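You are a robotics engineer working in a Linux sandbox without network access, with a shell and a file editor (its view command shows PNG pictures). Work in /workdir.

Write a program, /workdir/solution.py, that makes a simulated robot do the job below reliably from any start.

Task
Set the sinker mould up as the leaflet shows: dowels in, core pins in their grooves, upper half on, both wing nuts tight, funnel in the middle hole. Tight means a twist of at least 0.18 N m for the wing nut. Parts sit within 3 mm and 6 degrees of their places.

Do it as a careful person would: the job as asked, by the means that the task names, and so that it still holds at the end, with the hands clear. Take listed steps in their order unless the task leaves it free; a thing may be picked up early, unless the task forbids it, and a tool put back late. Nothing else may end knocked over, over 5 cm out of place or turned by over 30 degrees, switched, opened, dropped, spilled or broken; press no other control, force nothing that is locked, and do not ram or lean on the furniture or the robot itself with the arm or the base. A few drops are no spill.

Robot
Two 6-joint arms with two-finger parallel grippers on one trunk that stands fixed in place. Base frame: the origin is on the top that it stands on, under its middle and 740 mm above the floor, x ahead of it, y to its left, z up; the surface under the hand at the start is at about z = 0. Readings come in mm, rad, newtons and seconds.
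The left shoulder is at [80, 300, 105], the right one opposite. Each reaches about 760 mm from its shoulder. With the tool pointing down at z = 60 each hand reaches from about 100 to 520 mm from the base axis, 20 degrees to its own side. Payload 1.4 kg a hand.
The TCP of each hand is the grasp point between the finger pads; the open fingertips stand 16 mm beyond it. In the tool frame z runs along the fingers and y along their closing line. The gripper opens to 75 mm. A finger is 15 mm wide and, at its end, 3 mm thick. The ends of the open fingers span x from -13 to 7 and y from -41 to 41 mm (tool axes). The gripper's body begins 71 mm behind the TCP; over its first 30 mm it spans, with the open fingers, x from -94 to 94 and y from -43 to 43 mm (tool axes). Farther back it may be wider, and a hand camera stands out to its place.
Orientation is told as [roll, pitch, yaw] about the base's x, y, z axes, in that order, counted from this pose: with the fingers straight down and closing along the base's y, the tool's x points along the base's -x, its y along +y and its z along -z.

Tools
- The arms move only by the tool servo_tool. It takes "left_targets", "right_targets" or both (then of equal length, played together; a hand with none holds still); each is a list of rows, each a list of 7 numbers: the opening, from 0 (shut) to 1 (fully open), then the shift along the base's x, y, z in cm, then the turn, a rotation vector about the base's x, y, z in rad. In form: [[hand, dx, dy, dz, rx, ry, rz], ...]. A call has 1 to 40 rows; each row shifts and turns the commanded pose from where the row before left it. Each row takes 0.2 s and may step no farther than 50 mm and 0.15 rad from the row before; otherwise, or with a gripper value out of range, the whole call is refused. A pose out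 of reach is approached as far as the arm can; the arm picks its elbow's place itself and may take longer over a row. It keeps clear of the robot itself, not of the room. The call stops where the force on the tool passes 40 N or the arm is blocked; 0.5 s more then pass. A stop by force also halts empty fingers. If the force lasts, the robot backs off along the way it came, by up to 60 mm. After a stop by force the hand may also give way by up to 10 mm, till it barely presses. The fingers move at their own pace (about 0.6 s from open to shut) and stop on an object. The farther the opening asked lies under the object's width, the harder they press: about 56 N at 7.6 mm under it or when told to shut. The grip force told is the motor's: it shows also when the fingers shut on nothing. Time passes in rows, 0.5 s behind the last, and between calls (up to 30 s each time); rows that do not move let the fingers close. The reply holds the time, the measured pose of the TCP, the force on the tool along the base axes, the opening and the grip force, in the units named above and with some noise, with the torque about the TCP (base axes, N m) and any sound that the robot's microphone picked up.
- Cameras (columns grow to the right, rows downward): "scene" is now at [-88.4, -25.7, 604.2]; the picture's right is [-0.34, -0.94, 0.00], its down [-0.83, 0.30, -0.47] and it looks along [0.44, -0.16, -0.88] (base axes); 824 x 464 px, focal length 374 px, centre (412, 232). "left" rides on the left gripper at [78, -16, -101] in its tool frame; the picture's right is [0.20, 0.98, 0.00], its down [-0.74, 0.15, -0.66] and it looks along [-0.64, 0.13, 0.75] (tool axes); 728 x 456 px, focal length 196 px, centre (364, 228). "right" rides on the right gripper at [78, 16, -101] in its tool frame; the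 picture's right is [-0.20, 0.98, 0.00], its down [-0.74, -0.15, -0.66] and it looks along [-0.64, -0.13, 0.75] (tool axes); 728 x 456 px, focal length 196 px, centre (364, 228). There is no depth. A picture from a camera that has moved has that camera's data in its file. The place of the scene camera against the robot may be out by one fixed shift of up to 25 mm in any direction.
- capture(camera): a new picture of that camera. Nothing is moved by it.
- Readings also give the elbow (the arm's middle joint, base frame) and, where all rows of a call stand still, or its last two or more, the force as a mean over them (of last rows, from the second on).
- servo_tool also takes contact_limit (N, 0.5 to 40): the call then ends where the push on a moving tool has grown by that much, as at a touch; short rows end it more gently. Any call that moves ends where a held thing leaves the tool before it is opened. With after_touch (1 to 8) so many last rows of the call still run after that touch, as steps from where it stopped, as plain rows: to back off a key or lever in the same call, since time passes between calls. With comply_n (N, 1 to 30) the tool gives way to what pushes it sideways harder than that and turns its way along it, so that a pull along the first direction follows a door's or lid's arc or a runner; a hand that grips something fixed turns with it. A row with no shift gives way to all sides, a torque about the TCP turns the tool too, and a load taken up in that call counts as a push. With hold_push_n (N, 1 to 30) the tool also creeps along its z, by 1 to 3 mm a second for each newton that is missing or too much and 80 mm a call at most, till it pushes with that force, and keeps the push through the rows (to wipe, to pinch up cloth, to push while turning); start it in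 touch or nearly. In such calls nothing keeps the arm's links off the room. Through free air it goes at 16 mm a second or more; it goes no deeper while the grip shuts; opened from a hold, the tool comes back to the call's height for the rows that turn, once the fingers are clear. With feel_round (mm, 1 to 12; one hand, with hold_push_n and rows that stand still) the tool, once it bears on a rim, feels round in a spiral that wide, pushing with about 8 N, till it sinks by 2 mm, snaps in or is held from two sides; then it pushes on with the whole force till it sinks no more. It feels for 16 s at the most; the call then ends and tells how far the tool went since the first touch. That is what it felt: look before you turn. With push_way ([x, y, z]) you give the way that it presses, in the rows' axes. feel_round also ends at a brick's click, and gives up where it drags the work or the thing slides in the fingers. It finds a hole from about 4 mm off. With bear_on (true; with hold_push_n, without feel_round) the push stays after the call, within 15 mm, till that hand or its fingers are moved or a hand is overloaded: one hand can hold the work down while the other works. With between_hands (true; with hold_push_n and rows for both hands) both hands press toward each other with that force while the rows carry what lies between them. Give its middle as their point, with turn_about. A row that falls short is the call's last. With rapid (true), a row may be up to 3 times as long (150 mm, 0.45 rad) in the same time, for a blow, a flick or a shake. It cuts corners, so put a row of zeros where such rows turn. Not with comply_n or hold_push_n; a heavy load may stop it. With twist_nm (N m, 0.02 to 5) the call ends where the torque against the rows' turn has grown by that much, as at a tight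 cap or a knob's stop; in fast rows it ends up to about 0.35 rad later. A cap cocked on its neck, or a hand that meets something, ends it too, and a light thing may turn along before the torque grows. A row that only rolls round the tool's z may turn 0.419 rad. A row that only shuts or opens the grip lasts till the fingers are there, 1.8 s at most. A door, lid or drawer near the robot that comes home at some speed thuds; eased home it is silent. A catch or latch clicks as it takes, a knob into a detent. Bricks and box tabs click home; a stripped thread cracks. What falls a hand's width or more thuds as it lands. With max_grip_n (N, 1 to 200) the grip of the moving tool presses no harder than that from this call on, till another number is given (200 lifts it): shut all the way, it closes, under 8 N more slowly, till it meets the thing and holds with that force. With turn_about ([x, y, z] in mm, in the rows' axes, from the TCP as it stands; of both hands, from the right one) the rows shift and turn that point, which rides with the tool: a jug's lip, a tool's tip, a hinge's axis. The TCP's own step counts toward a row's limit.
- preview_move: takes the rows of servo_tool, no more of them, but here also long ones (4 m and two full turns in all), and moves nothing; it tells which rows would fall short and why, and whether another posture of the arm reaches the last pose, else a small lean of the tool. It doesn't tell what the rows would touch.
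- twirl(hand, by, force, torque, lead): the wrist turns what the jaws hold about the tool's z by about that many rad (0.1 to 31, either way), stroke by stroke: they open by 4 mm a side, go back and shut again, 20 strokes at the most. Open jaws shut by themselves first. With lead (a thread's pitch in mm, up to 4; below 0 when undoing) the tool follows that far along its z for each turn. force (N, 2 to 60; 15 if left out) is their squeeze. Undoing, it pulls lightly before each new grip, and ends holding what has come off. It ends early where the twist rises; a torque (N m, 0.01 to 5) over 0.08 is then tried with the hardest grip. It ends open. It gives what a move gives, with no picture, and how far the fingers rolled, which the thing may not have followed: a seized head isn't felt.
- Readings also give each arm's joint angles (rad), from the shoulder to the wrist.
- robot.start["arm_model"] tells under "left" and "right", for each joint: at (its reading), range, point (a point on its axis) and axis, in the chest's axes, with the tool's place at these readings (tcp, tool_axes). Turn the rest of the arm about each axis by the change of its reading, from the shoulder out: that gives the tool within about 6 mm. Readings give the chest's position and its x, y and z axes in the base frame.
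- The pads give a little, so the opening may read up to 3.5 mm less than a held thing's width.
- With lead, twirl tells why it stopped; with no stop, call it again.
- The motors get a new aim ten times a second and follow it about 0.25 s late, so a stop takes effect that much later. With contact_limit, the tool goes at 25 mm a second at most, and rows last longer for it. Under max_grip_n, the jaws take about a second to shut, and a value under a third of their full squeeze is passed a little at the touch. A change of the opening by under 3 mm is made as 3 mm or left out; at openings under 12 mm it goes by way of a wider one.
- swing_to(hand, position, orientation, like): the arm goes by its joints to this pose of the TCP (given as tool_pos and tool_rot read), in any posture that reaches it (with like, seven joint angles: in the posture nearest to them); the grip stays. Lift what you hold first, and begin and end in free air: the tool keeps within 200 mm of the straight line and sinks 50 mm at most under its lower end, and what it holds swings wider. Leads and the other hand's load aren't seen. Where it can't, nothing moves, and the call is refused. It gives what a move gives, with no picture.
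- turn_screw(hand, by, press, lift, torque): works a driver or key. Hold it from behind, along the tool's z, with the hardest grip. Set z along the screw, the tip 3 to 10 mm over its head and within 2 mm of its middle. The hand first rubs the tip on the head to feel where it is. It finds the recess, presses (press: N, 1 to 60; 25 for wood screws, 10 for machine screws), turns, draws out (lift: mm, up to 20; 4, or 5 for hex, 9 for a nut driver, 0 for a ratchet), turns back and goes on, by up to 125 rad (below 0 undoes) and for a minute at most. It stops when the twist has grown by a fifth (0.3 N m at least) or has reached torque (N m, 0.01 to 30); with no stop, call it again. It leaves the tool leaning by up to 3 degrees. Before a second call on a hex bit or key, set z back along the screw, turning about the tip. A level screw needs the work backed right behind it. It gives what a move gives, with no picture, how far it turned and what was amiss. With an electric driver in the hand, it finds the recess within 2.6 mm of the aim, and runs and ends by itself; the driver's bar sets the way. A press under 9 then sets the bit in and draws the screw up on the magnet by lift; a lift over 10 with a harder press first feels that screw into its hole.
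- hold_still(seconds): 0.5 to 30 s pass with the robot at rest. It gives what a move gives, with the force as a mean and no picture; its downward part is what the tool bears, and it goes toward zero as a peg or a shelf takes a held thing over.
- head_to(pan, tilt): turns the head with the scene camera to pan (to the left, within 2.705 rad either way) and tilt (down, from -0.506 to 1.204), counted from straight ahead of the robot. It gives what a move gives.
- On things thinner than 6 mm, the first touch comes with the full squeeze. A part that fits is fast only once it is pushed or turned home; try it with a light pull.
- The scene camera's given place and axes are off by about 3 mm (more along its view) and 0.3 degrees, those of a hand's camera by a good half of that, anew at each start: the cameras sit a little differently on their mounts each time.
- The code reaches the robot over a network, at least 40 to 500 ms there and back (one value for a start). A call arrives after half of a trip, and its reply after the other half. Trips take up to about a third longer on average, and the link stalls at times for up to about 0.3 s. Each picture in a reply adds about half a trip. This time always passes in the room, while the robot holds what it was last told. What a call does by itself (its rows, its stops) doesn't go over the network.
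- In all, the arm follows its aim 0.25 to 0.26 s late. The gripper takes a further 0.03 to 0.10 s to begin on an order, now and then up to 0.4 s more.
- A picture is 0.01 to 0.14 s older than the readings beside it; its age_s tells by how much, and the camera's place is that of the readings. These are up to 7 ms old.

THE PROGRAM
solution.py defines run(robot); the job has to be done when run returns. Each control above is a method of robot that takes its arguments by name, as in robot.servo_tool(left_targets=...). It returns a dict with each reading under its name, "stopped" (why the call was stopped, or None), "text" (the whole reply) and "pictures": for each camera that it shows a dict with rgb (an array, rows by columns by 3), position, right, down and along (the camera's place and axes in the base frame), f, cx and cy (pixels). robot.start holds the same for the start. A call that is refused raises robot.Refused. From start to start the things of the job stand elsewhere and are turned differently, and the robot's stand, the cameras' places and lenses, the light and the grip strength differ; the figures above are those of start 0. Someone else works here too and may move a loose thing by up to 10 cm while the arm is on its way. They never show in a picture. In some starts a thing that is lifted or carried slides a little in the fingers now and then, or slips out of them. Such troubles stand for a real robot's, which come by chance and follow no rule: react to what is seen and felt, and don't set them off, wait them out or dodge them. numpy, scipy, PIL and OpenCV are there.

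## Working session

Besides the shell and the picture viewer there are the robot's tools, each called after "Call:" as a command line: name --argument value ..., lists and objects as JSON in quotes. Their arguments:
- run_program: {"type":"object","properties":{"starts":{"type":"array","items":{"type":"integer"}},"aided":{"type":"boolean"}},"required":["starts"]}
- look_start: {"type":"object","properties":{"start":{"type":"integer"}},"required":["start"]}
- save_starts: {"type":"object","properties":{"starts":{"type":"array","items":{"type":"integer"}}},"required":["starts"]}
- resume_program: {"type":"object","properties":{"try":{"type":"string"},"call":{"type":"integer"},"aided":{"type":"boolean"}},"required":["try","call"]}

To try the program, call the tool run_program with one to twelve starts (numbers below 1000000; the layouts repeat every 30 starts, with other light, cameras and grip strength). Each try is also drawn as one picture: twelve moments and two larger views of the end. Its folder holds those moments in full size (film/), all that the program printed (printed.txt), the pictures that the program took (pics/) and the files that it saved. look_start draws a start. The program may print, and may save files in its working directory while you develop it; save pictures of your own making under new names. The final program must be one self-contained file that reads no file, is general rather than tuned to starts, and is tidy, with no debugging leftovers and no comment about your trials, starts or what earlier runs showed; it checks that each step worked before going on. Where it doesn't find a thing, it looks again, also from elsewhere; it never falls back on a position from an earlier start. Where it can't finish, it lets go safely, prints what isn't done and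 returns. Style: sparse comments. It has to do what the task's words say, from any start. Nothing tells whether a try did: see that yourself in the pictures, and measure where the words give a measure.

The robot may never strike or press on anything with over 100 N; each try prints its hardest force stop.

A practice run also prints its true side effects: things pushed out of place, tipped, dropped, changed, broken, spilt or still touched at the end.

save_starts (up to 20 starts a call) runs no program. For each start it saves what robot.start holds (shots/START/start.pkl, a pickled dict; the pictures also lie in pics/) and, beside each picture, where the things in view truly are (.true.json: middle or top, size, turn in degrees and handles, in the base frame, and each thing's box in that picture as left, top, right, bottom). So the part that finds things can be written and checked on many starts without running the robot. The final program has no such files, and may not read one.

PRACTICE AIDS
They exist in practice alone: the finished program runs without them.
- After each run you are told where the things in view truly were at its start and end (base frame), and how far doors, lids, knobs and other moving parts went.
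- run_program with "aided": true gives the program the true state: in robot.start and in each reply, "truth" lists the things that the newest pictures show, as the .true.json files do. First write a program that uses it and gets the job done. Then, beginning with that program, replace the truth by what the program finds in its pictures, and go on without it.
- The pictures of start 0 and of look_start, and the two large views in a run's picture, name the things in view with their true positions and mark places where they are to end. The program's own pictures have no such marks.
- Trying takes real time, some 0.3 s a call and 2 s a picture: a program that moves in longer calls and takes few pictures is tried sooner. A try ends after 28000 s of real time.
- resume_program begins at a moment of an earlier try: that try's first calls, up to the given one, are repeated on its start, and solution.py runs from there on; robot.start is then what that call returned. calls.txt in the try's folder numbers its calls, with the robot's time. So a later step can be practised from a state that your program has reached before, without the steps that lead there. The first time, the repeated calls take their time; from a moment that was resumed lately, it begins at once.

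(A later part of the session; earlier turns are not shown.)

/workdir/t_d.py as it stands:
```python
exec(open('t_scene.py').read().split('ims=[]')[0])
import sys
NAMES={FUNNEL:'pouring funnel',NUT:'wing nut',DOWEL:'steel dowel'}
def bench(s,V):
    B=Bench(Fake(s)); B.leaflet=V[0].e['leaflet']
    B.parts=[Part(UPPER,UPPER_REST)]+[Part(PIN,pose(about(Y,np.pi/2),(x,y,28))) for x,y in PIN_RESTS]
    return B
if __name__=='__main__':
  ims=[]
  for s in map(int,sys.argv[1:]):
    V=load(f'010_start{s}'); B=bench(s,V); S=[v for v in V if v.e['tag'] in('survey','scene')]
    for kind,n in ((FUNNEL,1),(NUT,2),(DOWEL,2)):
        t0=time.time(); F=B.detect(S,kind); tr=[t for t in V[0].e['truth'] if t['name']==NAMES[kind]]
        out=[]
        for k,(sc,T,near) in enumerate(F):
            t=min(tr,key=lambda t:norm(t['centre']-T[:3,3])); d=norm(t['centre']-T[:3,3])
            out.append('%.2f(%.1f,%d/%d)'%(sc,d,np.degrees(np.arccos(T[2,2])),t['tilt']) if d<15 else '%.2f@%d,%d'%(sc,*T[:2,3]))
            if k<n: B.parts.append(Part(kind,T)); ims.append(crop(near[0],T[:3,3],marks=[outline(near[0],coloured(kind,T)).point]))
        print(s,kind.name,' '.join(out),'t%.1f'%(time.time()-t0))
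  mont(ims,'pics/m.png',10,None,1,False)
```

```bash
cd /workdir && cat src/d_parts.py src/e_find.py
```

```text
# ---------------------------------------------------------------- the loose parts; each has its axis along z

def lathe(*profile, n=20):
    return np.array([(r * np.cos(t), r * np.sin(t), z) for r, z in profile for t in circle(n)])


def resting(pieces, up):
    """The pose in which a part lies on z = 0 with this direction of its own upward."""
    R = about(Y, np.pi) if up[2] < -0.99 else swing(unit(up), Z)
    return pose(R, (0, 0, -(np.vstack(pieces) @ R.T)[:, 2].min()))


def degrees(first, last, step):
    return np.radians(np.arange(first, last + step / 2, step))


def grips(anchor, closing, width, leans, pads, cost=0.0):
    """Tool poses in a part's frame, with a point (x, z) of the pad at the anchor, leaning about the closing line."""
    return [(pose(swing(Y, closing) @ about(Y, lean) @ DOWN, anchor) @ pose(p=(-x, 0, -z)), width, cost + extra)
            for lean in leans for x, z, extra in pads]


class Kind:
    """Convex pieces, resting poses, symmetries and grips of one sort of part."""

    def __init__(self, name, colour, pieces, ups, spins, force, holds, ends=1):
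        self.name, self.colour, self.pieces, self.force = name, colour, pieces, force
        self.mistaken = ('grey', 'dark', 'blue') if colour in ('grey', 'dark') else (colour,)
        self.points = np.vstack(pieces)
        self.radius = norm(self.points).max()
        self.rests = [resting(pieces, vec(*up)) for up in ups]
        self.round = spins > 2
        self.alike = np.array([pose(about(X, a) @ about(Z, b)) for a in circle(ends) for b in circle(spins)])
        self.grips, self.widths, self.costs = (np.array(column) for column in zip(*holds))


PADS = [(0, 7, 0.0), (0, 10.5, 0.4), (2.5, 11, 0.7), (-2.5, 11, 0.7), (0, 12, 0.9), (4, 12.5, 1.5), (-4, 12.5, 1.5)]
ALL_ROUND = degrees(-180, 172.5, 7.5)
EITHER_SIDE = np.r_[degrees(-120, -60, 15), degrees(60, 120, 15)]
WING = vec((6.5, -9), (13, -6.5), (19.5, 1.5), (19.5, 4), (17.5, 9.5), (14.5, 10.5), (10, 8.5), (6.5, 1.5))

DOWEL = Kind('dowel', 'grey', [lathe((5, -14), (6, -13), (6, 13), (5, 14))], [(0, 0, 1), (1, 0, 0)], 24, 60,
             grips((0, 0, 6.5), Y, 12, degrees(-90, 90, 7.5), PADS) +
             grips((0, 0, 9), Y, 12, degrees(-90, 90, 7.5), PADS, 0.4), ends=2)
FUNNEL = Kind('funnel', 'dark', [lathe((6.8, -19), (7.9, -11)), lathe((10.2, -11), (18.3, 7.5), (18.8, 19), n=32)],
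              [(0, 0, 1), (0.906, 0, 0.423), (0, 0, -1)], 24, 25, grips((0, 0, 13), Y, 37.5, ALL_ROUND, PADS[:1]))
NUT = Kind('wing nut', 'brass', [lathe((7.8, -10.5), (6.3, 1.5))] +
           [np.array([(s * x, y, z) for x, z in WING for y in (-1.5, 1.5)]) for s in (1, -1)],
           [(0, 0, 1), (0, 1, 0), (0, 0, -1)], 2, 40,
           grips((0, 0, 3), X, 39, ALL_ROUND, PADS[:5]) +
           grips((0, 0, -4.5), X, 14, np.radians([-100, -90, -80, 80, 90, 100]), [(0, 17.5, 0)], 2.0) +
           grips((0, 0, -1.5), Z, 19, EITHER_SIDE + np.pi / 2, PADS[1:2], 2.5) +
           grips((0, 0, -4), Y, 14, np.r_[degrees(-30, 30, 15), degrees(150, 210, 15)], [(0, 13, 0)], 2.0))
PIN = Kind('core pin', 'blue', [lathe((6, -41.5), (7, -40.5), (7, -13.5)), lathe((6, -13.5), (6, -7.5)),
                                lathe((2.5, -7.5), (2.5, 41.5), n=12)], [(0.998, 0, -0.06)], 36, 60,
           grips((0, 0, -23), Y, 14, np.r_[degrees(-130, -50, 10), degrees(50, 130, 10)], [(0, 9, 0), (0, 11, 0.3)]))
UPPER = Kind('upper half', 'grey', [grid((-28, 28), (-99, 99), (-9, 9))], [(0, 0, 1)], 2, 200,
             grips((0, 0, 4), X, 56, degrees(-30, 30, 7.5), [(0, 11, 0)]))


class Part:
    def __init__(self, kind, T):
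        self.kind, self.T, self.done, self.views = kind, T, False, []

    @property
    def place(self):
        return self.T[:3, 3]


# ---------------------------------------------------------------- what the hands must keep clear of

def hand_cloud(gap):
    """Points on the hand's surface, in the tool frame."""
    points = []
    for z in (16, 13, 9, 4, -2, -8, -14, -20, -27, -34, -41, -48, -56):
        thick, back = (np.interp(-z, -FINGER[:, 0], FINGER[:, k]) for k in (1, 2))
        for x in np.linspace(7, back, int((7 - back) / (4 if z > 0 else 8)) + 2):
            outer = gap / 2 + 1.2 + thick * np.interp(x, (back, 0), (0.6, 1))
            points += [(x, s * y, z) for s in (1, -1) for y in (gap / 2, outer)]
    body = grid(np.linspace(-94, 12, 9), np.linspace(-56, 56, 9), [-62])
    rails = grid((-94, -44, 12), (-57, 0, 57), (-80, -105))
    camera = grid((20, 35, 50, 65, 80, 97), (-29, -15, 0, 15, 29), (-97, -120))
    wrist = lathe((42, -130), (45, -165), (80, -185), (80, -215), n=12) - 44 * X
    return np.vstack([points, body, rails, camera, wrist])


class Relief:
    """The height of everything on the table, also widened by several radii."""

    RADII, REACH = (0, 2, 4, 7, 11, 16), vec(450, 650)

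    def __init__(self, solids, leaflet):
        height = np.zeros((2 * self.REACH).astype(int), np.float32)
        for P in sorted(solids, key=lambda P: P[:, 2].max()):
            hull = cv2.convexHull(np.round((P[:, :2] + self.REACH)[:, ::-1] * 4).astype(np.int32))
            cv2.fillConvexPoly(height, hull, float(max(P[:, 2].max(), 0)), shift=2)
        if leaflet is not None:
            x, y = np.indices(height.shape, np.float32) - np.float32(self.REACH + leaflet[:2, 3])[:, None, None]
            deep, across = x * leaflet[0, 0] + y * leaflet[1, 0], x * leaflet[0, 1] + y * leaflet[1, 1]
            sheet = np.where((deep > -3) & (abs(across) < 215), np.minimum(deep * 1.45 + 10, 270), 0)
            height = np.maximum(height, sheet.astype(np.float32))
        self.maps = [height]
        for k in range(self.RADII[-1]):
            height = cv2.dilate(height, cv2.getStructuringElement((cv2.MORPH_CROSS, cv2.MORPH_RECT)[k % 2], (3, 3)))
            if k + 1 in self.RADII:
                self.maps.append(height)

    def cell(self, P):
        i, j = (np.clip(P[..., k] + self.REACH[k] + 0.5, 0, 2 * self.REACH[k] - 1).astype(np.int32) for k in (0, 1))
        return i * self.maps[0].shape[1] + j

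    def height(self, P, radius=0):
        return self.maps[self.RADII.index(radius)].take(self.cell(P))

    def headroom(self, T, cloud, radii):
        """For each radius, the cloud's least height over what lies that near; more is asked far from the TCP."""
        out = np.zeros((len(radii), len(T)))
        for k in range(0, len(T), 500):
            P = apply(T[k:k + 500].astype(np.float32), cloud)
            cell, z = self.cell(P), P[..., 2] - 0.05 * np.maximum(norm(cloud) - 45, 0)
            out[:, k:k + 500] = [np.min(z - self.maps[self.RADII.index(r)].take(cell), -1) for r in radii]
        return out


def corners(solid):
    T, half = solid
    return apply(T, grid((-1, 1), (-1, 1), (-1, 1)) * half)


# ---------------------------------------------------------------- seeing the loose parts

def ramp(x, zero, one):
    return np.clip((x - zero) / (one - zero), 0, 1)


def likeness(view, kind):
    """How much each pixel has the kind's colour, from 0 to 1."""
    if kind not in view.maps:
        r, g, b = np.moveaxis(view.rgb + 6, -1, 0)
        warm, level = np.log(r / b), (r + g + b) / 3
        if kind is NUT:
            like = ramp(np.log(g / b), 0.5, 0.8)
            like = np.maximum(like, ramp(g, 190, 215) * cv2.dilate(like, np.ones((5, 5), np.uint8)))
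        elif kind is PIN:
            like = ramp(warm, 0.1, -0.6)
        elif kind is FUNNEL:
            like = np.maximum(ramp(warm, 0.5, 0.2) * ramp(level, 125, 95), ramp(r, 60, 40))
        else:
            like = ramp(warm, 0.48, 0.16) * ramp(level, 35, 55)
        view.maps[kind] = like.astype(np.float32)
    return view.maps[kind]


def coloured(kind, T):
    """The pieces of a part that show its colour. A dowel's lower sides only mirror what is round it."""
    if kind is DOWEL:
        if abs(T[2, 2]) > 0.7:
            return [apply(T, lathe((5.3, 14 * np.sign(T[2, 2]))))]
        return [apply(T, lathe((4.5, -13.7), (4.5, 13.7))) + 2 * Z]
    return [apply(T, piece) for piece in kind.pieces[:1 if kind is PIN else None]]


def outline(view, pieces):
    """The edges of the silhouette of convex pieces."""
    rows, hulls = [], []
    for P in pieces:
        uv = view.project(P)
        corner = cv2.convexHull(uv.astype(np.float32), returnPoints=False)[:, 0]
        a, b = P[corner], P[np.roll(corner, -1)]
        ends = np.cumsum(norm(b - a))
        s = np.arange(0.5, ends[-1], max(1.3, ends[-1] / 120))
        k = np.searchsorted(ends, s)
        tangent = unit(b - a)[k]
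        point = b[k] - (ends[k] - s)[:, None] * tangent
        outward = unit(np.cross(tangent, point - view.T[:3, 3]))
        outward *= np.sign(np.sum(outward * (point - P.mean(0)), 1))[:, None]
        rows.append(np.c_[point, tangent, outward, np.zeros((len(s), 6))])
        hulls.append((uv[corner], unit(uv[np.roll(corner, -1)] - uv[corner])[:, ::-1] * (1, -1)))
    for i, own in enumerate(rows):
        uv = view.project(own[:, :3] + 0.8 * own[:, 6:9])
        covered = [np.all(np.sum((uv[:, None] - a) * n, -1) < 0, 1) for j, (a, n) in enumerate(hulls) if j != i]
        rows[i] = own[~np.any(covered, 0)] if covered else own
    return Edges(np.vstack(rows))


def masked(view, kind, solids, centre=None):
    """A copy of the view that leaves out what has the kind's colour too, or stands in front of the centre."""
    copy = View.__new__(View)
    copy.__dict__.update(view.__dict__, hidden=np.zeros_like(view.hidden))
    probes = None if centre is None else centre + kind.radius * 0.5 * vec(X, -X, Y, -Y, 0 * Z)
    for points, colour, solid in solids:
        if colour in kind.mistaken or (solid and probes is not None and blocked(view.T[:3, 3], probes, [solid]).any()):
            view.fill(copy.hidden, points)
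    copy.hidden = cv2.dilate(copy.hidden, np.ones((4, 4), np.uint8)) | view.hidden
    return copy


def overlap(view, kind, pieces):
    """Pixel counts (right colour in the silhouette, seen in it, stray round it, unseen) and where the colour pulls."""
    uvs = [view.project(P) for P in pieces]
    pad = int(5 * view.f / max(apply(inv(view.T), pieces[0][0])[2], 40)) + 2
    low = np.clip(np.vstack(uvs).min(0) - pad, 0, view.size).astype(int)
    high = np.clip(np.vstack(uvs).max(0) + pad + 1, 0, view.size).astype(int)
    if np.any(high <= low):
        return np.zeros(4), np.zeros(2)
    window = np.s_[low[1]:high[1], low[0]:high[0]]
    tells = view.hidden[window] == 0
    inside = np.zeros(tells.shape, np.uint8)
    for uv in uvs:
        cv2.fillConvexPoly(inside, cv2.convexHull(np.round((uv - low) * 16).astype(np.int32)), 1, shift=4)
    near = cv2.dilate(inside, np.ones((2 * pad + 1, 2 * pad + 1), np.uint8))
    whole = inside.sum()
    like, inside = likeness(view, kind)[window] * near * tells, (inside * tells).astype(np.float32)
    hit, a, b = np.sum(like * inside), cv2.moments(inside), cv2.moments(like)
    pull = vec(b['m10'], b['m01']) / max(b['m00'], 1) - vec(a['m10'], a['m01']) / max(a['m00'], 1)
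    return vec(hit, a['m00'], b['m00'] - hit, whole - a['m00']), pull * (min(a['m00'], b['m00']) > 4)


def agreement(views, kind, T):
    """How well a part at T explains the views, from 0 to 1."""
    pieces = coloured(kind, T)
    hit, area, stray, unseen = np.sum([overlap(view, kind, pieces)[0] for view in views], 0)
    return hit / (area + stray + 0.15 * unseen + 8)


def centred(views, kind, T, rise):
    """T shifted so that the silhouettes sit on the coloured patches; rise is how free its height is."""
    pieces, rows, wanted = coloured(kind, T), [np.diag([0.05, 0.05, 1 / rise])], [np.zeros(3)]
    for view in views:
        pull = overlap(view, kind, pieces)[1]
        if pull.any():
            middle = pieces[0].mean(0)
            rows.append((view.project(middle + np.eye(3)) - view.project(middle)).T)
            wanted.append(pull)
    return shifted(T, np.linalg.lstsq(np.vstack(rows), np.concatenate(wanted), rcond=None)[0])


def fit(views, kind, T, sigma, axes=np.eye(3), reaches=(4, 2.5, 1.5), match=None):
    """Refine a pose by edges. sigma says how far it may go in shift and turn, along the given axes."""
    start, both = T, np.kron(np.eye(2), axes)
    info = both @ np.diag(np.array(sigma, float) ** -2) @ both.T
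    for reach in reaches:
        found = [match(view, T, reach) if match else
                 view.match(view.visible(outline(view, coloured(kind, T))), reach, 0.2, likeness(view, kind))
                 for view in views]
        anchor = inv(T)
        for scale in (2.0, 1.2, 0.8):
            parts = [view.misfit(apply(T @ anchor, P), n, uv, T[:3, 3]) for view, (P, n, uv) in zip(views, found)]
            r, J = (np.concatenate(column) for column in zip(*parts))
            T = nudged(T, robust_step(r, J, max(scale * reach, 1.8), info, gap_to(start, T), 1.5)[0])
    return T


RESTING, FREE = (20, 20, 0.15, 0.003, 0.003, 1), (20, 20, 10, 1, 1, 1)


def grounded(kind, T, relief):
    """T raised or lowered till the part touches what is under it."""
    P = apply(T, kind.points * (0.9, 0.9, 1))
    return shifted(T, Z * np.max(relief.height(P) - apply(T, kind.points)[:, 2]))


def locate(views, kind, spot, relief):
    """The best pose for a part near the spot, and its agreement with the views."""
    levels = np.unique(relief.height(spot + lathe((0, 0), (0.6 * kind.radius, 0), n=8)).round())
    tries = [(shifted(pose(about(Z, yaw)) @ rest, (*spot[:2], level)), RESTING) for level in levels[:3]
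             for rest in kind.rests for yaw in circle(1 if kind.round and abs(rest[2, 2]) > 0.99 else 18)]
    if kind is NUT:
        tries += [(pose(about(Z, a) @ about(X, b) @ about(Z, c), (*spot[:2], levels[0] + 10)), FREE)
                  for a, b, c in grid(circle(12), degrees(30, 150, 30), degrees(-30, 30, 30))]
    ranked = []
    for T, sigma in tries:
        T = centred(views, kind, T, sigma[2] / 10)
        ranked.append((agreement(views, kind, T) + 0.05 * (sigma is RESTING), T, sigma))
    best = (0, None)
    for _, T, sigma in sorted(ranked, key=lambda row: -row[0])[:6]:
        T = fit(views, kind, centred(views, kind, T, sigma[2] / 10), sigma)
        loose = [(fit(views, kind, T, FREE, reaches=(3, 2, 1.5)), 0.02 if kind is NUT else 0.06)]
        for T, doubt in [(T, 0.02 * (sigma is FREE))] + loose * (kind is not DOWEL and len(views) > 1):
            doubt += 0.03 * max(abs(grounded(kind, T, relief)[2, 3] - T[2, 3]) - 2, 0)
            best = max(best, (agreement(views, kind, T) - doubt, T), key=lambda row: row[0])
    return best


def hot_spots(views, kind, relief, cells, count=6):
    """Places where several views show a patch of the kind's colour and size."""
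    sizes = {DOWEL: ((28, 5), (8, 7)), NUT: ((9, 10),), FUNNEL: ((18, 15), (32, 15)), PIN: ((8, 8),), UPPER: ((18, 30),)}
    ground, best = relief.height(cells), np.zeros(len(cells))
    for height, radius in sizes[kind]:
        P, total, weight = cells + np.outer(ground + height, Z), 0, 0
        for view in views:
            like, scale = likeness(view, kind) * (view.hidden == 0), view.f / norm(P - view.T[:3, 3])
            uv, size = view.project(P).reshape(-1, 100, 2), radius * np.percentile(scale, 97)
            inner, outer = (sample(cv2.GaussianBlur(like, (0, 0), k * size), uv).ravel() for k in (0.5, 2))
            w = view.shows(P) * scale ** 2
            total, weight = total + w * (inner - outer), weight + w
        best = np.maximum(best, total / (weight + 0.2))
    spots = []
    while len(spots) < count and best.max() > 0.12:
        spots.append(cells[best.argmax()])
        best[norm(cells - spots[-1]) < kind.radius] = 0
    return spots
```

```bash
cd /workdir && cat src/f_hand.py src/g_bench.py
```

```text
# ---------------------------------------------------------------- the arms

class Hand:
    """One arm. Poses are true poses in the board's frame; the hand camera keeps the readings honest."""

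    SIGMA = np.r_[15, 15, 5, 0.02, 0.02, 0.03, [0.04] * 6, [0.005] * 6, 0.003, 0.003, 0.015, 0.03]

    def __init__(self, robot, side, base):
        self.robot, self.side, self.base = robot, side, base
        start = robot.start
        chest = pose(Rotation.from_matrix(np.array(start['chest axes']).T).as_matrix(), start['chest position'])
        self.chain = Chain(start['arm_model'][side], chest)
        self.take(start)
        self.opening, self.gains, self.parked = 1.0, np.ones(3), False
        self.told_mount = inv(self.read) @ camera_pose(start['pictures'][side])
        self.mount = self.told_mount
        self.errors, self.sightings = np.zeros(22), []
        self.fix, self.fix_q = np.zeros(6), self.q
        self.frame = base

    def take(self, reply):
        self.reply = reply
        R = Rotation.from_euler('xyz', reply[self.side + '_tool_rot']).as_matrix() @ DOWN
        self.read = pose(R, reply[self.side + '_tool_pos'])
        self.q = self.chain.ik(self.read)
        self.gap = reply[self.side + '_finger_gap']
        self.force = np.array(reply.get(self.side + '_mean force', reply[self.side + '_contact_force']))
        self.torque = np.array(reply[self.side + '_torque'])

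    # ---- from readings to the true pose

    def error_terms(self, q):
        """How each joint's error depends on the unknowns: offset, scale and sag."""
        upper, fore, tip = q[1], q[1] + q[2] - 0.24, q[1] + q[2] + q[3] - np.pi / 2
        hand = np.cos(tip) * np.sin(q[4])
        sag = np.zeros((6, 4))
        sag[1:5] = np.diag([5 * np.sin(upper) + 4 * np.sin(fore), 4 * np.sin(fore), hand + 0.5 * np.sin(tip),
                            np.sin(tip) * np.cos(q[4])])
        return np.c_[np.eye(6), np.diag(q - (0.5, 0.4, 1.5, 1.2, 1.57, 0)), sag]

    def model(self, q):
        return self.frame @ self.chain.fk(q + self.error_terms(q) @ self.errors[6:])

    def local_fix(self, q):
        return self.fix * np.exp(-np.sum((q - self.fix_q) ** 2) / 0.5)

    def pose_at(self, q):
        return nudged(self.model(q), self.local_fix(q))

    @property
    def T(self):
        return self.pose_at(self.q)

    def solve(self, T):
        """Joint readings that put the tool truly at T."""
        q = self.rough(T)
        for _ in range(3):
            q = self.chain.ik(inv(self.frame) @ nudged(T, -self.local_fix(q))) - self.error_terms(q) @ self.errors[6:]
        return q

    def rough(self, T):
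        """The same to a few millimetres, for many poses at once."""
        return self.chain.ik(inv(self.frame) @ T) - self.errors[6:12]

    def rough_pose(self, q):
        return self.frame @ self.chain.fk(q + self.errors[6:12])

    def margin(self, T):
        return self.chain.margin(self.rough(T))

    def learn(self, q, T, info, loaded):
        """Take in a sighting of the true tool pose, known with the given information."""
        spread = np.linalg.inv(info + np.diag([1e-3] * 3 + [10] * 3))
        loose = np.diag([0.5] * 3 + [0.0025] * 3) ** 2
        if not loaded:
            self.sightings = self.sightings[-45:] + [(q, T, np.linalg.inv(spread + loose))]
            for _ in range(3):
                H, g = np.diag(self.SIGMA ** -2.0), -self.errors / self.SIGMA ** 2
                for qk, Tk, W in self.sightings:
                    terms, M = self.error_terms(qk), self.model(qk)
                    arm = np.kron(np.eye(2), self.frame[:3, :3]) @ self.chain.jacobian(qk + terms @ self.errors[6:])
                    foot = np.eye(6)
                    foot[:3, 3:] = np.cross(np.eye(3), M[:3, 3] - self.foot()).T
                    J, r = np.c_[foot, arm @ terms], gap_to(M, Tk)
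                    W = W / (1 + r @ W @ r / 30) if len(self.sightings) > 4 else W
                    H, g = H + J.T @ W @ J, g + J.T @ W @ r
                self.errors = self.errors + np.linalg.solve(H, g)
                self.frame = nudged(pose(p=self.foot()), self.errors[:6]) @ pose(p=-self.foot()) @ self.base
        loose = loose * (50 if loaded else 4)
        self.fix, self.fix_q = loose @ np.linalg.solve(loose + spread, gap_to(self.model(q), T)), q

    def foot(self):
        return apply(self.base, self.chain.point[0])

    def outline(self):
        """Convex pieces that enclose the arm, for leaving it out of the head's pictures."""
        links = self.chain.links(self.q)
        joints = [apply(self.base @ L, p) for L, p in zip(links, [*self.chain.point[:4], self.chain.wrist])]
        joints = [joints[0] * (1, 1, 0), *joints[1:], apply(self.T, (-44, 0, -100))]
        ball = lathe((38, -38), (54, 0), (38, 38), n=10)
        cloud = apply(self.T, hand_cloud(self.gap))
        return [np.vstack([a + ball, b + ball]) for a, b in zip(joints, joints[1:])] + [cloud]

    def find_mount(self, pictures):
        """Place the camera on the hand by the outline of the open fingers."""
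        found = []
        for picture, gap in pictures:
            view = View(picture, self.told_mount)
            good, seen, _ = register(view, finger_edges(gap), (), (2.5, 0.002), (8, 5, 3, 2, 1.5))
            if good > 0.6 * seen:
                found.append(gap_to(self.told_mount, view.T))
        if found:
            self.mount = nudged(self.told_mount, np.median(found, axis=0))

    def look(self, marks, cover=(), loaded=False):
        """Take a picture and place it against the board's edges; cover lists what the hand carries."""
        edges, boxes, mat = marks
        view = View(self.robot.capture(camera=self.side)['pictures'][self.side], self.T @ self.mount)
        view.hide_hand(self.T, self.gap)
        bare, guess = view.hidden.copy(), view.T
        for piece in cover:
            view.fill(view.hidden, apply(self.T, piece))
        view.hidden = cv2.dilate(view.hidden, np.ones((3, 3), np.uint8))
        good, seen, H = register(view, edges, boxes, (4, 0.02), (6, 4, 2.5, 1.5))
        if len(self.sightings) < 3 or good < 0.5 * seen:
            first, view.T = (view.T, good, seen, H), guess
            good, seen, H = search(view, edges, boxes, *((18, 0.05) if not self.sightings else (5, 0.025)))
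            if first[1] >= good:
                view.T, good, seen, H = first
        view.fit = good, seen
        view.placed = good >= 25 and good >= 0.4 * seen
        if view.placed:
            T = view.T @ inv(self.mount)
            lever = np.eye(6)
            lever[:3, 3:] = np.cross(np.eye(3), view.T[:3, 3] - T[:3, 3]).T
            self.learn(self.q, T, lever.T @ H @ lever, loaded)
        view.T, view.tool = self.T @ self.mount, self.T
        self.gains = view.balance(mat[~blocked(view.T[:3, 3], mat, boxes)], self.gains)
        view.hidden = bare
        return view

    # ---- moving

    def send(self, steps, **options):
        rows = [[float(x) for x in (self.opening, *(e[:3] / 10), *e[3:])] for e in steps]
        for k in range(0, len(rows), 40):
            self.take(self.robot.servo_tool(**{self.side + '_targets': rows[k:k + 40]}, **options))
            if self.reply['stopped']:
                return False
        return True

    def follow(self, path, pace=30.0, turn=0.13, rest=0, **options):
        """Move through joint readings, by straight lines in joint space."""
        steps, last = [], self.chain.fk(self.q)
        for a, b in zip([self.q] + path[:-1], path):
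            n = 1
            while True:
                poses = np.array([last, *self.chain.fk(np.linspace(a, b, n + 1)[1:])])
                leg = gap_to(poses[:-1], poses[1:])
                excess = max(norm(leg[:, :3]).max() / pace, norm(leg[:, 3:]).max() / turn)
                if excess <= 1:
                    break
                n = max(n + 1, int(n * excess))
            steps, last = steps + list(leg), poses[-1]
        return self.send(steps + [np.zeros(6)] * rest, **options)

    def straight(self, T, pace=12.0, **options):
        """Move the tool along a straight line."""
        start = self.T
        e = gap_to(start, T)
        n = int(max(norm(e[:3]) / pace, norm(e[3:]) / 0.1)) + 1
        path = [self.solve(nudged(start, e * (i + 1) / n)) for i in range(n)]
        if self.chain.margin(np.array(path)).min() < -0.1:
            raise Trouble('a straight move leaves the reach of the %s arm' % self.side)
        return self.follow(path, 45.0, 0.145, **options)

    def settle(self, T, across=0.6, along=1.5, tries=6, axis=Z):
        """Correct the pose in small moves until it is within the bounds across and along the axis."""
        for k in range(tries + 1):
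            e = gap_to(self.T, T)
            deep = e[:3] @ axis
            if norm(e[:3] - deep * axis) < across and abs(deep) < along and norm(e[3:]) < 0.02:
                return True
            if k < tries:
                self.straight(nudged(self.T, e * (1.0 if k < 2 else 0.8)))
        return False

    def grip(self, gap, force=None):
        self.opening = float(np.clip(gap / 75, 0, 1))
        self.send([np.zeros(6)] * 2, **({'max_grip_n': force} if force else {}))


# ---------------------------------------------------------------- the bench: what stands where, and moving about it

class Bench:
    def __init__(self, robot):
        self.robot, self.parts, self.leaflet = robot, [], None
        self.fixed_edges, self.fixed_boxes = board_edges(), fixture_boxes()
        self.gains = np.ones(3)
        self.base = self.find_board()
        self.hands = [Hand(robot, side, self.base) for side in ('right', 'left')]

    # ---- the board and the leaflet, from the head

    def find_board(self):
        """The robot's base frame as seen from the board."""
        for aim in (None, (0, 1.0), (-0.4, 0.9), (0.4, 0.9)):
            if aim:
                self.robot.head_to(pan=aim[0], tilt=aim[1])
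            picture = self.robot.capture(camera='scene')['pictures']['scene']
            view = View(picture, camera_pose(picture))
            cells = grid(np.arange(-100, 800, 4), np.arange(-700, 700, 4), [BOARD_TOP])
            colour = sample(view.rgb, view.project(cells).reshape(225, -1, 2)) + 1
            r, g, b = np.moveaxis(colour, -1, 0)
            red = (r * b > 1.12 * g * g) & (r > 1.4 * g) & view.shows(cells).reshape(225, -1)
            _, labels, stats, _ = cv2.connectedComponentsWithStats(cv2.morphologyEx(
                red.astype(np.uint8), cv2.MORPH_OPEN, np.ones((3, 3), np.uint8)))
            if len(stats) < 2:
                continue
            patch = cells[labels.ravel() == 1 + stats[1:, cv2.CC_STAT_AREA].argmax(), :2]
            centre, _, angle = cv2.minAreaRect(patch.astype(np.float32))
            guess = inv(pose(about(Z, wrap(np.radians(angle), np.pi / 2)), (*centre, 0)))
            view.T = guess @ view.T
            good, seen, _ = search(view, self.fixed_edges + mould_edges(), self.fixed_boxes, 15, 0.015, 0.96)
            if good > max(300, 0.6 * seen):
                found = view.T @ inv(camera_pose(picture))
                yaw = np.arctan2(found[1, 0], found[0, 0])
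                middle = apply(inv(found), (0, 0, 0))
                self.head_fix = found
                return inv(pose(about(Z, -yaw), (middle[0], middle[1], 0)))
        raise Trouble('the casting board is not in sight')

    def overview(self):
        picture = self.robot.capture(camera='scene')['pictures']['scene']
        view = View(picture, self.head_fix @ camera_pose(picture))
        for hand in self.hands:
            for piece in hand.outline():
                view.fill(view.hidden, piece)
        edges, boxes, mat = self.marks()
        register(view, edges, boxes, (3, 0.005), (3, 2, 1.5))
        self.gains = view.balance(mat[~blocked(view.T[:3, 3], mat, boxes)], self.gains)
        return view

    def find_leaflet(self, view):
        """Fit the sheet's lower edge and corners: pale inside, table outside."""
        r, g, b = np.moveaxis(view.rgb, -1, 0)
        pale = ((b > 0.72 * r) & (g > 110)).astype(np.float32)
        across = np.linspace(-200, 200, 15)
        inside = [(3, y, 5) for y in across] + [(0.72 * z, s * 205, z) for s in (1, -1) for z in (8, 20, 32, 44)]
        outside = [(-6, y, 0) for y in across] + [(0.72 * z, s * 217, z) for s in (1, -1) for z in (8, 20, 32, 44)]
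        tries = grid(np.arange(150, 330, 3), np.arange(-250, 251, 5), degrees(-10, 10, 1))
        T, score = pose(about(Z, tries[:, 2]), tries * (1, 1, 0)), 0
        for points, sign in ((inside, 1), (outside, -1)):
            uv = np.clip(view.project(apply(T, points)), 0, view.size - 1).astype(int)
            score = score + sign * pale[uv[..., 1], uv[..., 0]].mean(1)
        best = tries[score > score.max() - 0.02].mean(0)
        self.leaflet = pose(about(Z, best[2]), best * (1, 1, 0)) if score.max() > 0.4 else None

    # ---- the model of the bench

    def every(self, kind):
        return [part for part in self.parts if part.kind is kind]

    def boxes(self, without=()):
        boxes = list(self.fixed_boxes)
        for part in self.parts:
            if part not in without and part.T is not None:
                low, high = part.kind.points.min(0), part.kind.points.max(0)
                boxes.append(box(*np.c_[low, high].ravel(), part.T))
        return boxes

    def marks(self):
        """The edges that place a picture, the boxes that may hide them, and spots of bare mat."""
        edges, boxes = self.fixed_edges + mould_edges(), self.boxes()
        for part in self.every(UPPER):
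            if part.T is not None:
                edges += upper_edges(BRIGHT if part.done else METAL_ON_MAT).moved(part.T)
        return edges, boxes, grid(np.arange(-135, 136, 10), np.arange(-250, 251, 10), [BOARD_TOP])

    def solids(self, without=()):
        """Everything known as convex pieces: its points, its colour and, if it can hide a part, its box."""
        solids = [(corners(solid), 'grey' if 0 < k < 5 or solid[0][2, 3] > 50 else 'wood', solid)
                  for k, solid in enumerate(self.fixed_boxes)]
        for part in self.parts:
            if part not in without and part.T is not None:
                for k, piece in enumerate(part.kind.pieces):
                    colour = ('blue', 'brass', 'grey')[k] if part.kind is PIN else part.kind.colour
                    solids.append((apply(part.T, piece), colour, box(*np.c_[piece.min(0), piece.max(0)].ravel(), part.T)))
        for hand in self.hands:
            foot = hand.foot() * (1, 1, 0)
            solids += [(foot + lathe((58, 0), (58, 150)), 'dark', None),
                       (foot + grid((-45, 45), (-105, 105), (0, 12)), 'dark', None)]
        return solids + [(apply(self.base, lathe((r, 0), (r, z))), 'dark', None) for r, z in ((65, 60), (45, 400))]

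    def relief(self, without=()):
        return Relief([points for points, _, _ in self.solids(without)], self.leaflet)

    def backdrop(self, without=()):
        sheet = [(0.73 * z + x, y, z) for x in (-3, 60) for y in (-215, 215) for z in (0, 255)]
        return self.solids(without) + ([] if self.leaflet is None else [(apply(self.leaflet, sheet), 'grey', None)])

    def detect(self, views, kind, without=()):
        """Poses of parts of this kind that are not yet known, best first, with their agreement and views."""
        solids, relief, found = self.backdrop(without), self.relief(without), []
        cells = grid(np.arange(-270, 330, 3), np.arange(-600, 600, 3), [0])
        for spot in hot_spots([masked(view, kind, solids) for view in views], kind, relief, cells):
            centre = spot + (relief.height(spot) + 12) * Z
            near = sorted((view for view in views if view.shows(centre)),
                          key=lambda view: norm(view.T[:3, 3] - centre) / view.f)[:3]
            if near and centre[2] < 110:
                score, T = locate([masked(view, kind, solids, centre) for view in near], kind, spot, relief)
                if T is not None:
                    found.append((score, T, near))
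        found.sort(key=lambda row: -row[0])
        return [row for k, row in enumerate(found) if all(norm(row[1][:3, 3] - T[:3, 3]) > 11 for _, T, _ in found[:k])]

    # ---- free moves

    def route(self, hand, goal, relief, cloud):
        """Joint readings that lead to the goal with room to spare, or None."""
        start = hand.q
        ends = hand.rough_pose(np.array([start, goal]))
        radii = (2, 7, 16)
        end_room = relief.headroom(ends, cloud, radii)[:, None] - 1.5

        def free(path):
            q = np.vstack([np.linspace(a, b, int(np.abs(b - a).max() / 0.02) + 2)
                           for a, b in zip([start] + path, path)])
            T = hand.rough_pose(q)
            away = norm(T[:, None, :3, 3] - ends[:, :3, 3]) + 100 * norm(T[:, None, :3, 0] - ends[:, :3, 0])
            need = np.where(away < 4 * vec(*radii)[:, None, None], end_room + 0.1 * away,
                            np.maximum(end_room + 0.3 * away, 3))
            return np.all(relief.headroom(T, cloud, radii) > np.minimum(need.min(-1), 14))

        def raised(q, T, height):
            for lean in (0, 0.15, 0.3, 0.5, 0.8):
                inward = unit((hand.foot() - T[:3, 3]) * (1, 1, 0))
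                over = hand.rough(nudged(T, np.r_[height * Z, lean * np.cross(Z, inward)]))
                if hand.chain.margin(over) > 0.03 and np.abs(over - q).max() < 1.3:
                    return over
            return q - (0, height / 350, 0, 0, 0, 0)

        if free([goal]):
            return [goal]
        for top in (60, 90, 115, 140, 170, 210):
            path = [raised(q, T, top - T[2, 3]) for q, T in zip((start, goal), ends) if T[2, 3] < top] + [goal]
            if free(path):
                return path
        chance = np.random.default_rng(0)
        for _ in range(300):
            top = chance.uniform(40, 200)
            a, b = (raised(q, T, max(top - T[2, 3], 0)) for q, T in zip((start, goal), ends))
            between = a + (b - a) * chance.uniform(0, 1, 6) + chance.normal((0, -0.3, 0, 0, 0, 0), 0.25)
            if hand.chain.margin(between) > 0.05 and free([a, between, b, goal]):
                return [a, between, b, goal]
        return None

    def travel(self, hand, T, without=(), load=()):
        """Take the hand to T through free air, after putting the other one out of the way."""
        other = self.hands[hand is self.hands[0]]
        if not other.parked:
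            self.park(other)
        self.move(hand, hand.solve(T), without, load)
        hand.parked = False

    def move(self, hand, goal, without=(), load=()):
        cloud = np.vstack([hand_cloud(max(hand.gap, 75 * hand.opening)), *load])
        path = self.route(hand, goal, self.relief(without), cloud)
        if path is None:
            raise Trouble('no free way for the %s hand' % hand.side)
        if not hand.follow(path):
            raise Trouble('the %s hand was stopped: %s' % (hand.side, hand.reply['stopped']))

    def park(self, hand):
        foot = hand.chain.point[0]
        side = np.sign(foot[1])
        spot = foot * (1, 1, 0) + about(Z, side * 1.0) @ (280, 0, 160)
        self.move(hand, hand.chain.ik(hand_pose(spot, side * 1.0, -0.3)))
        hand.parked = True

    def viewpoint(self, hand, point, distance, heading=None):
        """A free tool pose from which the camera has the point in plain view, or None."""
        tries = grid(circle(24), degrees(-45, 15, 15), (20, 50), (distance, distance + 30))
        T = hand_pose(point, tries[:, 0], tries[:, 1]) @ pose(p=-np.c_[tries[:, 2], 0 * tries[:, 0], tries[:, 3]])
        q = hand.rough(T)
        cost = 2 * abs(tries[:, 1]) + (tries[:, 3] - distance) / 60 - tries[:, 2] / 100
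        cost += 0.3 * np.abs(q - hand.q).max(1) if heading is None else abs(wrap(tries[:, 0] - heading))
        eye = apply(T, hand.mount[:3, 3])
        cost += 3 * np.array([blocked(e, point[None] + 12 * Z, self.fixed_boxes)[0] for e in eye])
        ok = (hand.chain.margin(q) > 0.08) & (self.relief().headroom(T, hand_cloud(75), [16])[0] > 12)
        return T[np.where(ok, cost, np.inf).argmin()] if ok.any() else None

    def look(self, hand, cover=(), loaded=False):
        return hand.look(self.marks(), cover, loaded)
```

```bash
cd /workdir && cat src/h_plan.py; cat dev_common.py dev_exp4.py lib.py t_pl.py
```

```text
# ---------------------------------------------------------------- choosing hands, grips and places to regrip

BACK_OFF, PLAY = 34.0, 3.0


def backed(T, distance=BACK_OFF):
    return T @ pose(p=(0, 0, -distance))


class Station:
    """Where a part is taken or put: its possible poses there, a cost for each, and how far it rises clear."""

    def __init__(self, kind, poses, lift, costs=0.0, rest=None, grips=None):
        poses = np.reshape(poses, (-1, 4, 4))
        self.poses = (poses[:, None] @ kind.alike).reshape(-1, 4, 4)
        self.costs = np.repeat(np.broadcast_to(costs, len(poses)), len(kind.alike))
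        self.kind, self.lift, self.rest = kind, lift, poses[0] if rest is None else rest
        self.grips = np.ones(len(kind.grips), bool) if grips is None else grips


def stance_costs(hand, T, width, lift, relief):
    """How awkward it is for the hand to stand at each of these poses with the part; inf where it can't."""
    cost = np.full(len(T), np.inf)
    extremes = grid((7, -7), (-width / 2, width / 2), [16]), grid((-94, 97), (-29, 29), (-62, -97))[[0, 2, 5, 7]]
    k = np.flatnonzero(T[:, 2, 2] < -0.4)
    k = k[relief.headroom(T[k], np.vstack(extremes), [0])[0] > 0.8]
    if not len(k):
        return cost
    margin = np.min([hand.margin(S) for S in (T[k], backed(T[k]), shifted(T[k], lift * Z))], 0)
    k, margin = k[margin > 0.04], margin[margin > 0.04]
    cloud = hand_cloud(width + 2 * PLAY)
    room = relief.headroom(T[k], cloud, (2, 4, 7, 11))
    keep = room[0] > 0.8
    k, margin, room = k[keep], margin[keep], room[:, keep]
    on_way = np.minimum(*(relief.headroom(S, cloud[::2], [4])[0] for S in (backed(T[k]), backed(T[k], BACK_OFF / 2))))
    cost[k] = (3 * ramp(margin, 0.3, 0.04) ** 2 + 1.5 * np.arccos(np.minimum(-T[k, 2, 2], 1)) ** 2
               + 1.5 * ramp(room[0], 3.5, 0.8) + vec(1.5, 0.6, 0.3) @ (room[1:] < 0.8) + 3 * (on_way < 2)
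               + ramp(norm(T[k, :2, 3] - hand.foot()[:2]), 380, 560) + 0.25 * ramp(np.sum(unit(T[k, :2, 3]) * -T[k, :2, 0], 1), -0.3, 1))
    return cost


def station_costs(hand, station, relief, wanted=True):
    """For each grip, its least cost at the station and the pose of the part that goes with it."""
    kind = station.kind
    costs, poses = np.full(len(kind.grips), np.inf), np.zeros((len(kind.grips), 4, 4))
    for width in np.unique(kind.widths[station.grips & wanted]):
        g = np.flatnonzero(station.grips & wanted & (kind.widths == width))
        T = (station.poses[None] @ kind.grips[g, None]).reshape(-1, 4, 4)
        table = stance_costs(hand, T, width, station.lift, relief).reshape(len(g), -1) + station.costs
        costs[g], poses[g] = table.min(1), station.poses[table.argmin(1)]
    return costs, poses


def free_spots(hands, relief, kind, count=7):
    """Level places with room round them, well within reach and spread out; those for both arms come first."""
    P = grid(np.arange(-210, 131, 10), np.arange(-340, 341, 10), [0])
    P[:, 2] = relief.height(P)
    ring = P[:, None] + lathe((kind.radius - 2, 0), (0, 0), n=10)
    level = np.all(abs(relief.height(ring, 11) - P[:, 2:]) < 0.5, 1) & np.all(abs(relief.height(ring) - P[:, 2:]) < 0.5, 1)
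    P = P[level & (P[:, 2] < BOARD_TOP + 1)]
    reach = np.array([norm((P - hand.foot())[:, :2]) for hand in hands])
    around = P[:, None] + lathe((50, 0), (80, 0), (110, 0), n=12)
    merit = np.sum(ramp(reach, 450, 380) * ramp(reach, 190, 260), 0) + 0.3 * (P[:, 2] > 1)
    merit -= np.mean(np.minimum(relief.height(around, 16) - P[:, 2:], 70).clip(0), 1) / 25 + norm(P[:, :2]) / 1000
    spots = []
    while len(spots) < count and len(P):
        spots.append(P[merit.argmax()])
        merit = merit - 1.2 * ramp(norm(P - spots[-1]), 170, 30)
    return spots


def stopovers(hands, relief, kind):
    """Stations where the part may be set down and taken anew. A wing nut rights itself if let go a little aslant."""
    out = []
    for spot in free_spots(hands, relief, kind, 7 if kind is NUT else 4):
        for rest in kind.rests[:2]:
            upright = abs(rest[2, 2]) > 0.99
            slants = degrees(-20, 20, 10) if kind is NUT and upright else [0]
            for yaw in circle(12)[:1 if kind.round and upright else 6 if upright else 12]:
                T = shifted(pose(about(Z, yaw)) @ rest, spot)
                poses = [grounded(kind, T @ pose(about(X, a)), relief) for a in slants]
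                out.append((Station(kind, poses, 20, 2.5 * np.abs(slants) + (kind is FUNNEL) * upright, T),
                            Station(kind, T, 20)))
    return out


class Move:
    """One hand takes a part from one pose with one grip and puts it in another at a station."""

    def __init__(self, cost, hand, g, start, end, station):
        self.cost, self.hand, self.start, self.end, self.station = cost, hand, start, end, station
        self.grip, self.width = station.kind.grips[g], station.kind.widths[g]


def plan(hands, relief, start, goal, shunned=()):
    """The first move on the cheapest way to the goal station, or None. shunned lists tool poses that failed."""
    kind, fare = start.kind, 4.0
    take = [station_costs(hand, start, relief) for hand in hands]
    for costs, poses in take:
        for T in shunned:
            costs += 2.0 * (norm((poses @ kind.grips - T)[:, :3, :3].reshape(-1, 9)) < 0.4)
    puts = [(goal, [station_costs(hand, goal, relief) for hand in hands], 0.0)]

    def best():
        options = [(costs + take[h][0] + kind.costs + fare + onward, h, poses, station)
                   for station, both, onward in puts for h, (costs, poses) in enumerate(both)]
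        costs, h, poses, station = min(options, key=lambda option: option[0].min())
        g = costs.argmin()
        return Move(costs[g], hands[h], g, take[h][1][g], poses[g], station)

    if best().cost > 2 * fare + 0.5:
        nodes = stopovers(hands, relief, kind)
        wanted = [np.isfinite(costs) for costs, _ in take]
        setting = [[station_costs(hand, put, relief, w) for hand, w in zip(hands, wanted)] for put, _ in nodes]
        ahead = np.array([costs for costs, _ in puts[0][1]])
        for depth in range(3):
            onward = np.array([np.min([station_costs(hand, regrip, relief, np.isfinite(a))[0] + a + kind.costs + fare
                                       for hand, a in zip(hands, ahead)]) for _, regrip in nodes])
            puts[1:] = zip([put for put, _ in nodes], setting, onward)
            if best().cost < (depth + 3) * fare + 3:
                break
            for k in np.argsort(onward)[:30]:
                ahead = np.minimum(ahead, [station_costs(hand, nodes[k][0], relief)[0] + onward[k] for hand in hands])
    return best() if np.isfinite(best().cost) else None


def goal_station(kind, T):
    """The station at which a part that belongs at T is let go."""
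    if kind is DOWEL:
        return Station(kind, shifted(T, 6 * Z), 20, rest=T)
    if kind is NUT:
        square = (kind.grips[:, 2, 2] < -0.999) & (kind.costs == 0)
        return Station(kind, pose(about(Z, circle(24)[:12]), (*T[:2, 3], STUD_TOP + 10.5)), 12, rest=T, grips=square)
    return Station(kind, T, 40 if kind is UPPER else 20)


SEATS = {DOWEL: [pose(p=(x, y, MOULD_TOP)) for x, y in DOWEL_HOLES],
         PIN: [pose(about(Y, np.pi / 2), (-81.3, y, MOULD_TOP)) for y in GROOVES],
         UPPER: [UPPER_SEAT],
         NUT: [pose(p=(x, y, MOULD_TOP + 18 + 10.5)) for x, y in STUDS],
         FUNNEL: [pose(p=(MOULD_X, 0, MOULD_TOP + 18 + 11))]}


import pickle, time
np.set_printoptions(precision=2, suppress=True, linewidth=170)
DEG = vec(1, 1, 1, 57.3, 57.3, 57.3)
LOG = []
def keep(view, tag='', **kw):
    LOG.append(dict(pic=view.picture, T=view.T, tool=view.tool, gap=getattr(view, 'gap', 0), tag=tag,
                    gains=view.rgb.sum((0, 1)) / view.picture['rgb'].sum((0, 1)), hidden=np.packbits(view.hidden > 0), **kw))
def things(reply, name):
    return [t for t in reply['truth'] if t['name'] == name]
def run(robot):
    try:
        B = Bench(robot)
        b = things(robot.start, 'casting board')[0]['centre']
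        truth = [dict(t, centre=vec(*t['centre']) - (b[0], b[1], 0)) for t in robot.start['truth']]
        v = B.overview(); B.find_leaflet(v); keep(v, 'scene', truth=truth, base=B.base, leaflet=B.leaflet)
        B.parts = [Part(UPPER, UPPER_REST)]
        R, L = B.hands
        for h in B.hands:
            h.find_mount([(robot.capture(camera=h.side)['pictures'][h.side], h.gap) for _ in range(2)])
        def see(h, P, d, heading, tag):
            T = B.viewpoint(h, vec(*P), d, heading)
            if T is None: print('no viewpoint', P); return
            try: B.travel(h, T)
            except Trouble as e: print(e); return
            pre = h.T; v = B.look(h); keep(v, tag)
        for P, hd in (((-40, -130, 0), 0.6), ((-130, -230, 0), 0), ((30, -260, 0), 0), ((110, -110, 0), 0.6)):
            see(R, P, 125, hd, 'survey')
        B.parts += [Part(FUNNEL, pose(p=t['centre'] + 3 * Z)) for t in truth if t['name'] in ('steel dowel', 'wing nut', 'pouring funnel')]
        for t in truth:
            if t['name'] in ('steel dowel', 'wing nut', 'pouring funnel'):
                for hd in (-0.5, 1.0):
                    see(R, t['centre'], 60, hd, 'close ' + t['name'])
        B.parts = B.parts[:1]
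        for P, hd in (((-40, 130, 0), -0.6), ((90, 130, 0), 0)):
            see(L, P, 125, hd, 'survey')
        B.park(L)
        keep(B.overview(), 'scene')
    finally:
        pickle.dump(LOG, open('log.pkl', 'wb'))
import glob,pickle
for f in sorted(glob.glob('/workdir/src/[a-y]_*.py')): exec(compile(open(f).read(),f,'exec'))
np.set_printoptions(precision=2,suppress=True,linewidth=170)
DEG=vec(1,1,1,57.3,57.3,57.3)
from mont import mont
def views(run,tag=None):
    out=[]
    for e in pickle.load(open(f'/workdir/runs/{run}/log.pkl','rb')):
        if tag is not None and not e['tag'].startswith(tag): continue
        v=View(e["pic"],e["T"]);v.rgb*=np.float32(e.get("gains",1));v.e=e;v.tool=e['tool'];v.gap=e['gap']
        if e['tool'] is not None: v.hide_hand(e['tool'],e['gap'])
        out.append(v)
    return out
def ortho(v,T,half,res=.1,grid=5,gamma=.8):
    a,b=np.meshgrid(np.arange(-half[0],half[0],res),np.arange(half[1],-half[1],-res))
    im=sample(v.e['pic']['rgb'].astype('f4'),v.project(apply(T,np.stack([a,b,a*0],-1))))
    im=(255*np.clip(im[:,:,::-1]/255,0,1)**gamma).astype(np.uint8).copy()
    for t in np.arange(-200,200,grid):
        for u in np.arange(-200,200,grid): cv2.circle(im,(int((t+half[0])/res),int((half[1]-u)/res)),1 if t and u else 2,(0,255,0),-1)
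    return im
def zoom(v,P,r=40,k=5,marks=(),gamma=.8):
    c=np.round(v.project(vec(*P))).astype(int)
    M=np.array([[k,0,(r-c[0])*k+(k-1)/2],[0,k,(r-c[1])*k+(k-1)/2]],float)
    im=cv2.warpAffine((255*(v.e['pic']['rgb'][:,:,::-1]/255.)**gamma).astype(np.uint8),M,(2*r*k,2*r*k),flags=cv2.INTER_CUBIC)
    for i,m in enumerate(marks):
        for u in v.project(m): cv2.circle(im,tuple(np.clip(np.round((M@[*u,1])*16),-1e6,1e6).astype(int)),14,[(0,255,0),(255,0,255),(255,255,0)][i%3],-1,cv2.LINE_AA,4)
    return im[::-1,::-1].copy() if v.tool is not None else im
def load(run):
    V=[]
    for e in pickle.load(open(f'/workdir/runs/{run}/log.pkl','rb')):
        v=View(e['pic'],e['T']);v.rgb*=np.float32(e['gains']);v.e=e;v.tool=e['tool'];v.gap=e['gap']
        v.hidden=np.unpackbits(e['hidden']).reshape(v.hidden.shape);V.append(v)
    return V
def crop(v,P,mm=32,size=150,image=None,marks=()):
    c=v.project(vec(*P)); d=apply(inv(v.T),vec(*P))[2]; k=size/(2*mm*v.f/d)
    M=np.array([[k,0,size/2-c[0]*k],[0,k,size/2-c[1]*k]])
    im=cv2.warpAffine(np.clip(v.rgb[:,:,::-1]*1.2 if image is None else image,0,255).astype('u1'),M,(size,size),flags=cv2.INTER_CUBIC)
    if im.ndim==2: im=cv2.cvtColor(im,cv2.COLOR_GRAY2BGR)
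    for i,m in enumerate(marks):
        for u in v.project(m): cv2.circle(im,tuple(np.clip(np.round((M@[*u,1])*16),-1e6,1e6).astype(int)),8,[(0,255,0),(255,0,255),(255,255,0)][i%3],-1,cv2.LINE_AA,4)
    return im[::-1,::-1].copy() if v.tool is not None else im
exec(open('t_d.py').read().split("if __name__")[0])
def show(T):
    yaw=np.degrees(np.arctan2(T[0,1]*-1,T[1,1])); 
    return '%d,%d,%d y%d p%d r%d'%(*T[:3,3],yaw,np.degrees(np.arcsin(-T[2,0])),np.degrees(np.arcsin(T[2,1])))
for s in map(int,sys.argv[1:]):
    V=load(f'010_start{s}'); B=bench(s,V); solids=B.backdrop(); rel=B.relief()
    for kind in NAMES:
      for t in [t for t in V[0].e['truth'] if t['name']==NAMES[kind]]:
        c=t['centre']; near=sorted([v for v in V[1:] if v.shows(c)],key=lambda v:norm(v.T[:3,3]-c))[:3]
        sc,T=locate([masked(v,kind,solids,c) for v in near],kind,c,rel)
        if sc>.6: B.parts.append(Part(kind,T))
    print('== start',s,-B.base[:2,3].round(-1))
    for kind in (DOWEL,PIN,UPPER,NUT,FUNNEL):
        for p,seat in zip(sorted(B.every(kind),key=lambda p:abs(p.T[2,2])),SEATS[kind]):
            goal=goal_station(kind,seat)
            for n in range(5):
                t0=time.time(); m=plan(B.hands,B.relief([p]),Station(kind,p.T,20),goal)
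                if m is None: print(kind.name,'NO PLAN',p.place,p.T[2,:3]); break
                if m.cost>(9 if kind is PIN else 6.5): print(kind.name,'%.1f'%m.cost,m.hand.side[0],m.width,p.T[2,:3] if n==0 else '',show(m.start@m.grip),'->',show(m.end@m.grip),'GOAL' if m.station is goal else '','t%.0f'%(time.time()-t0))
                p.T=m.station.rest
                if m.station is goal: break
            p.T=seat;p.done=True
```

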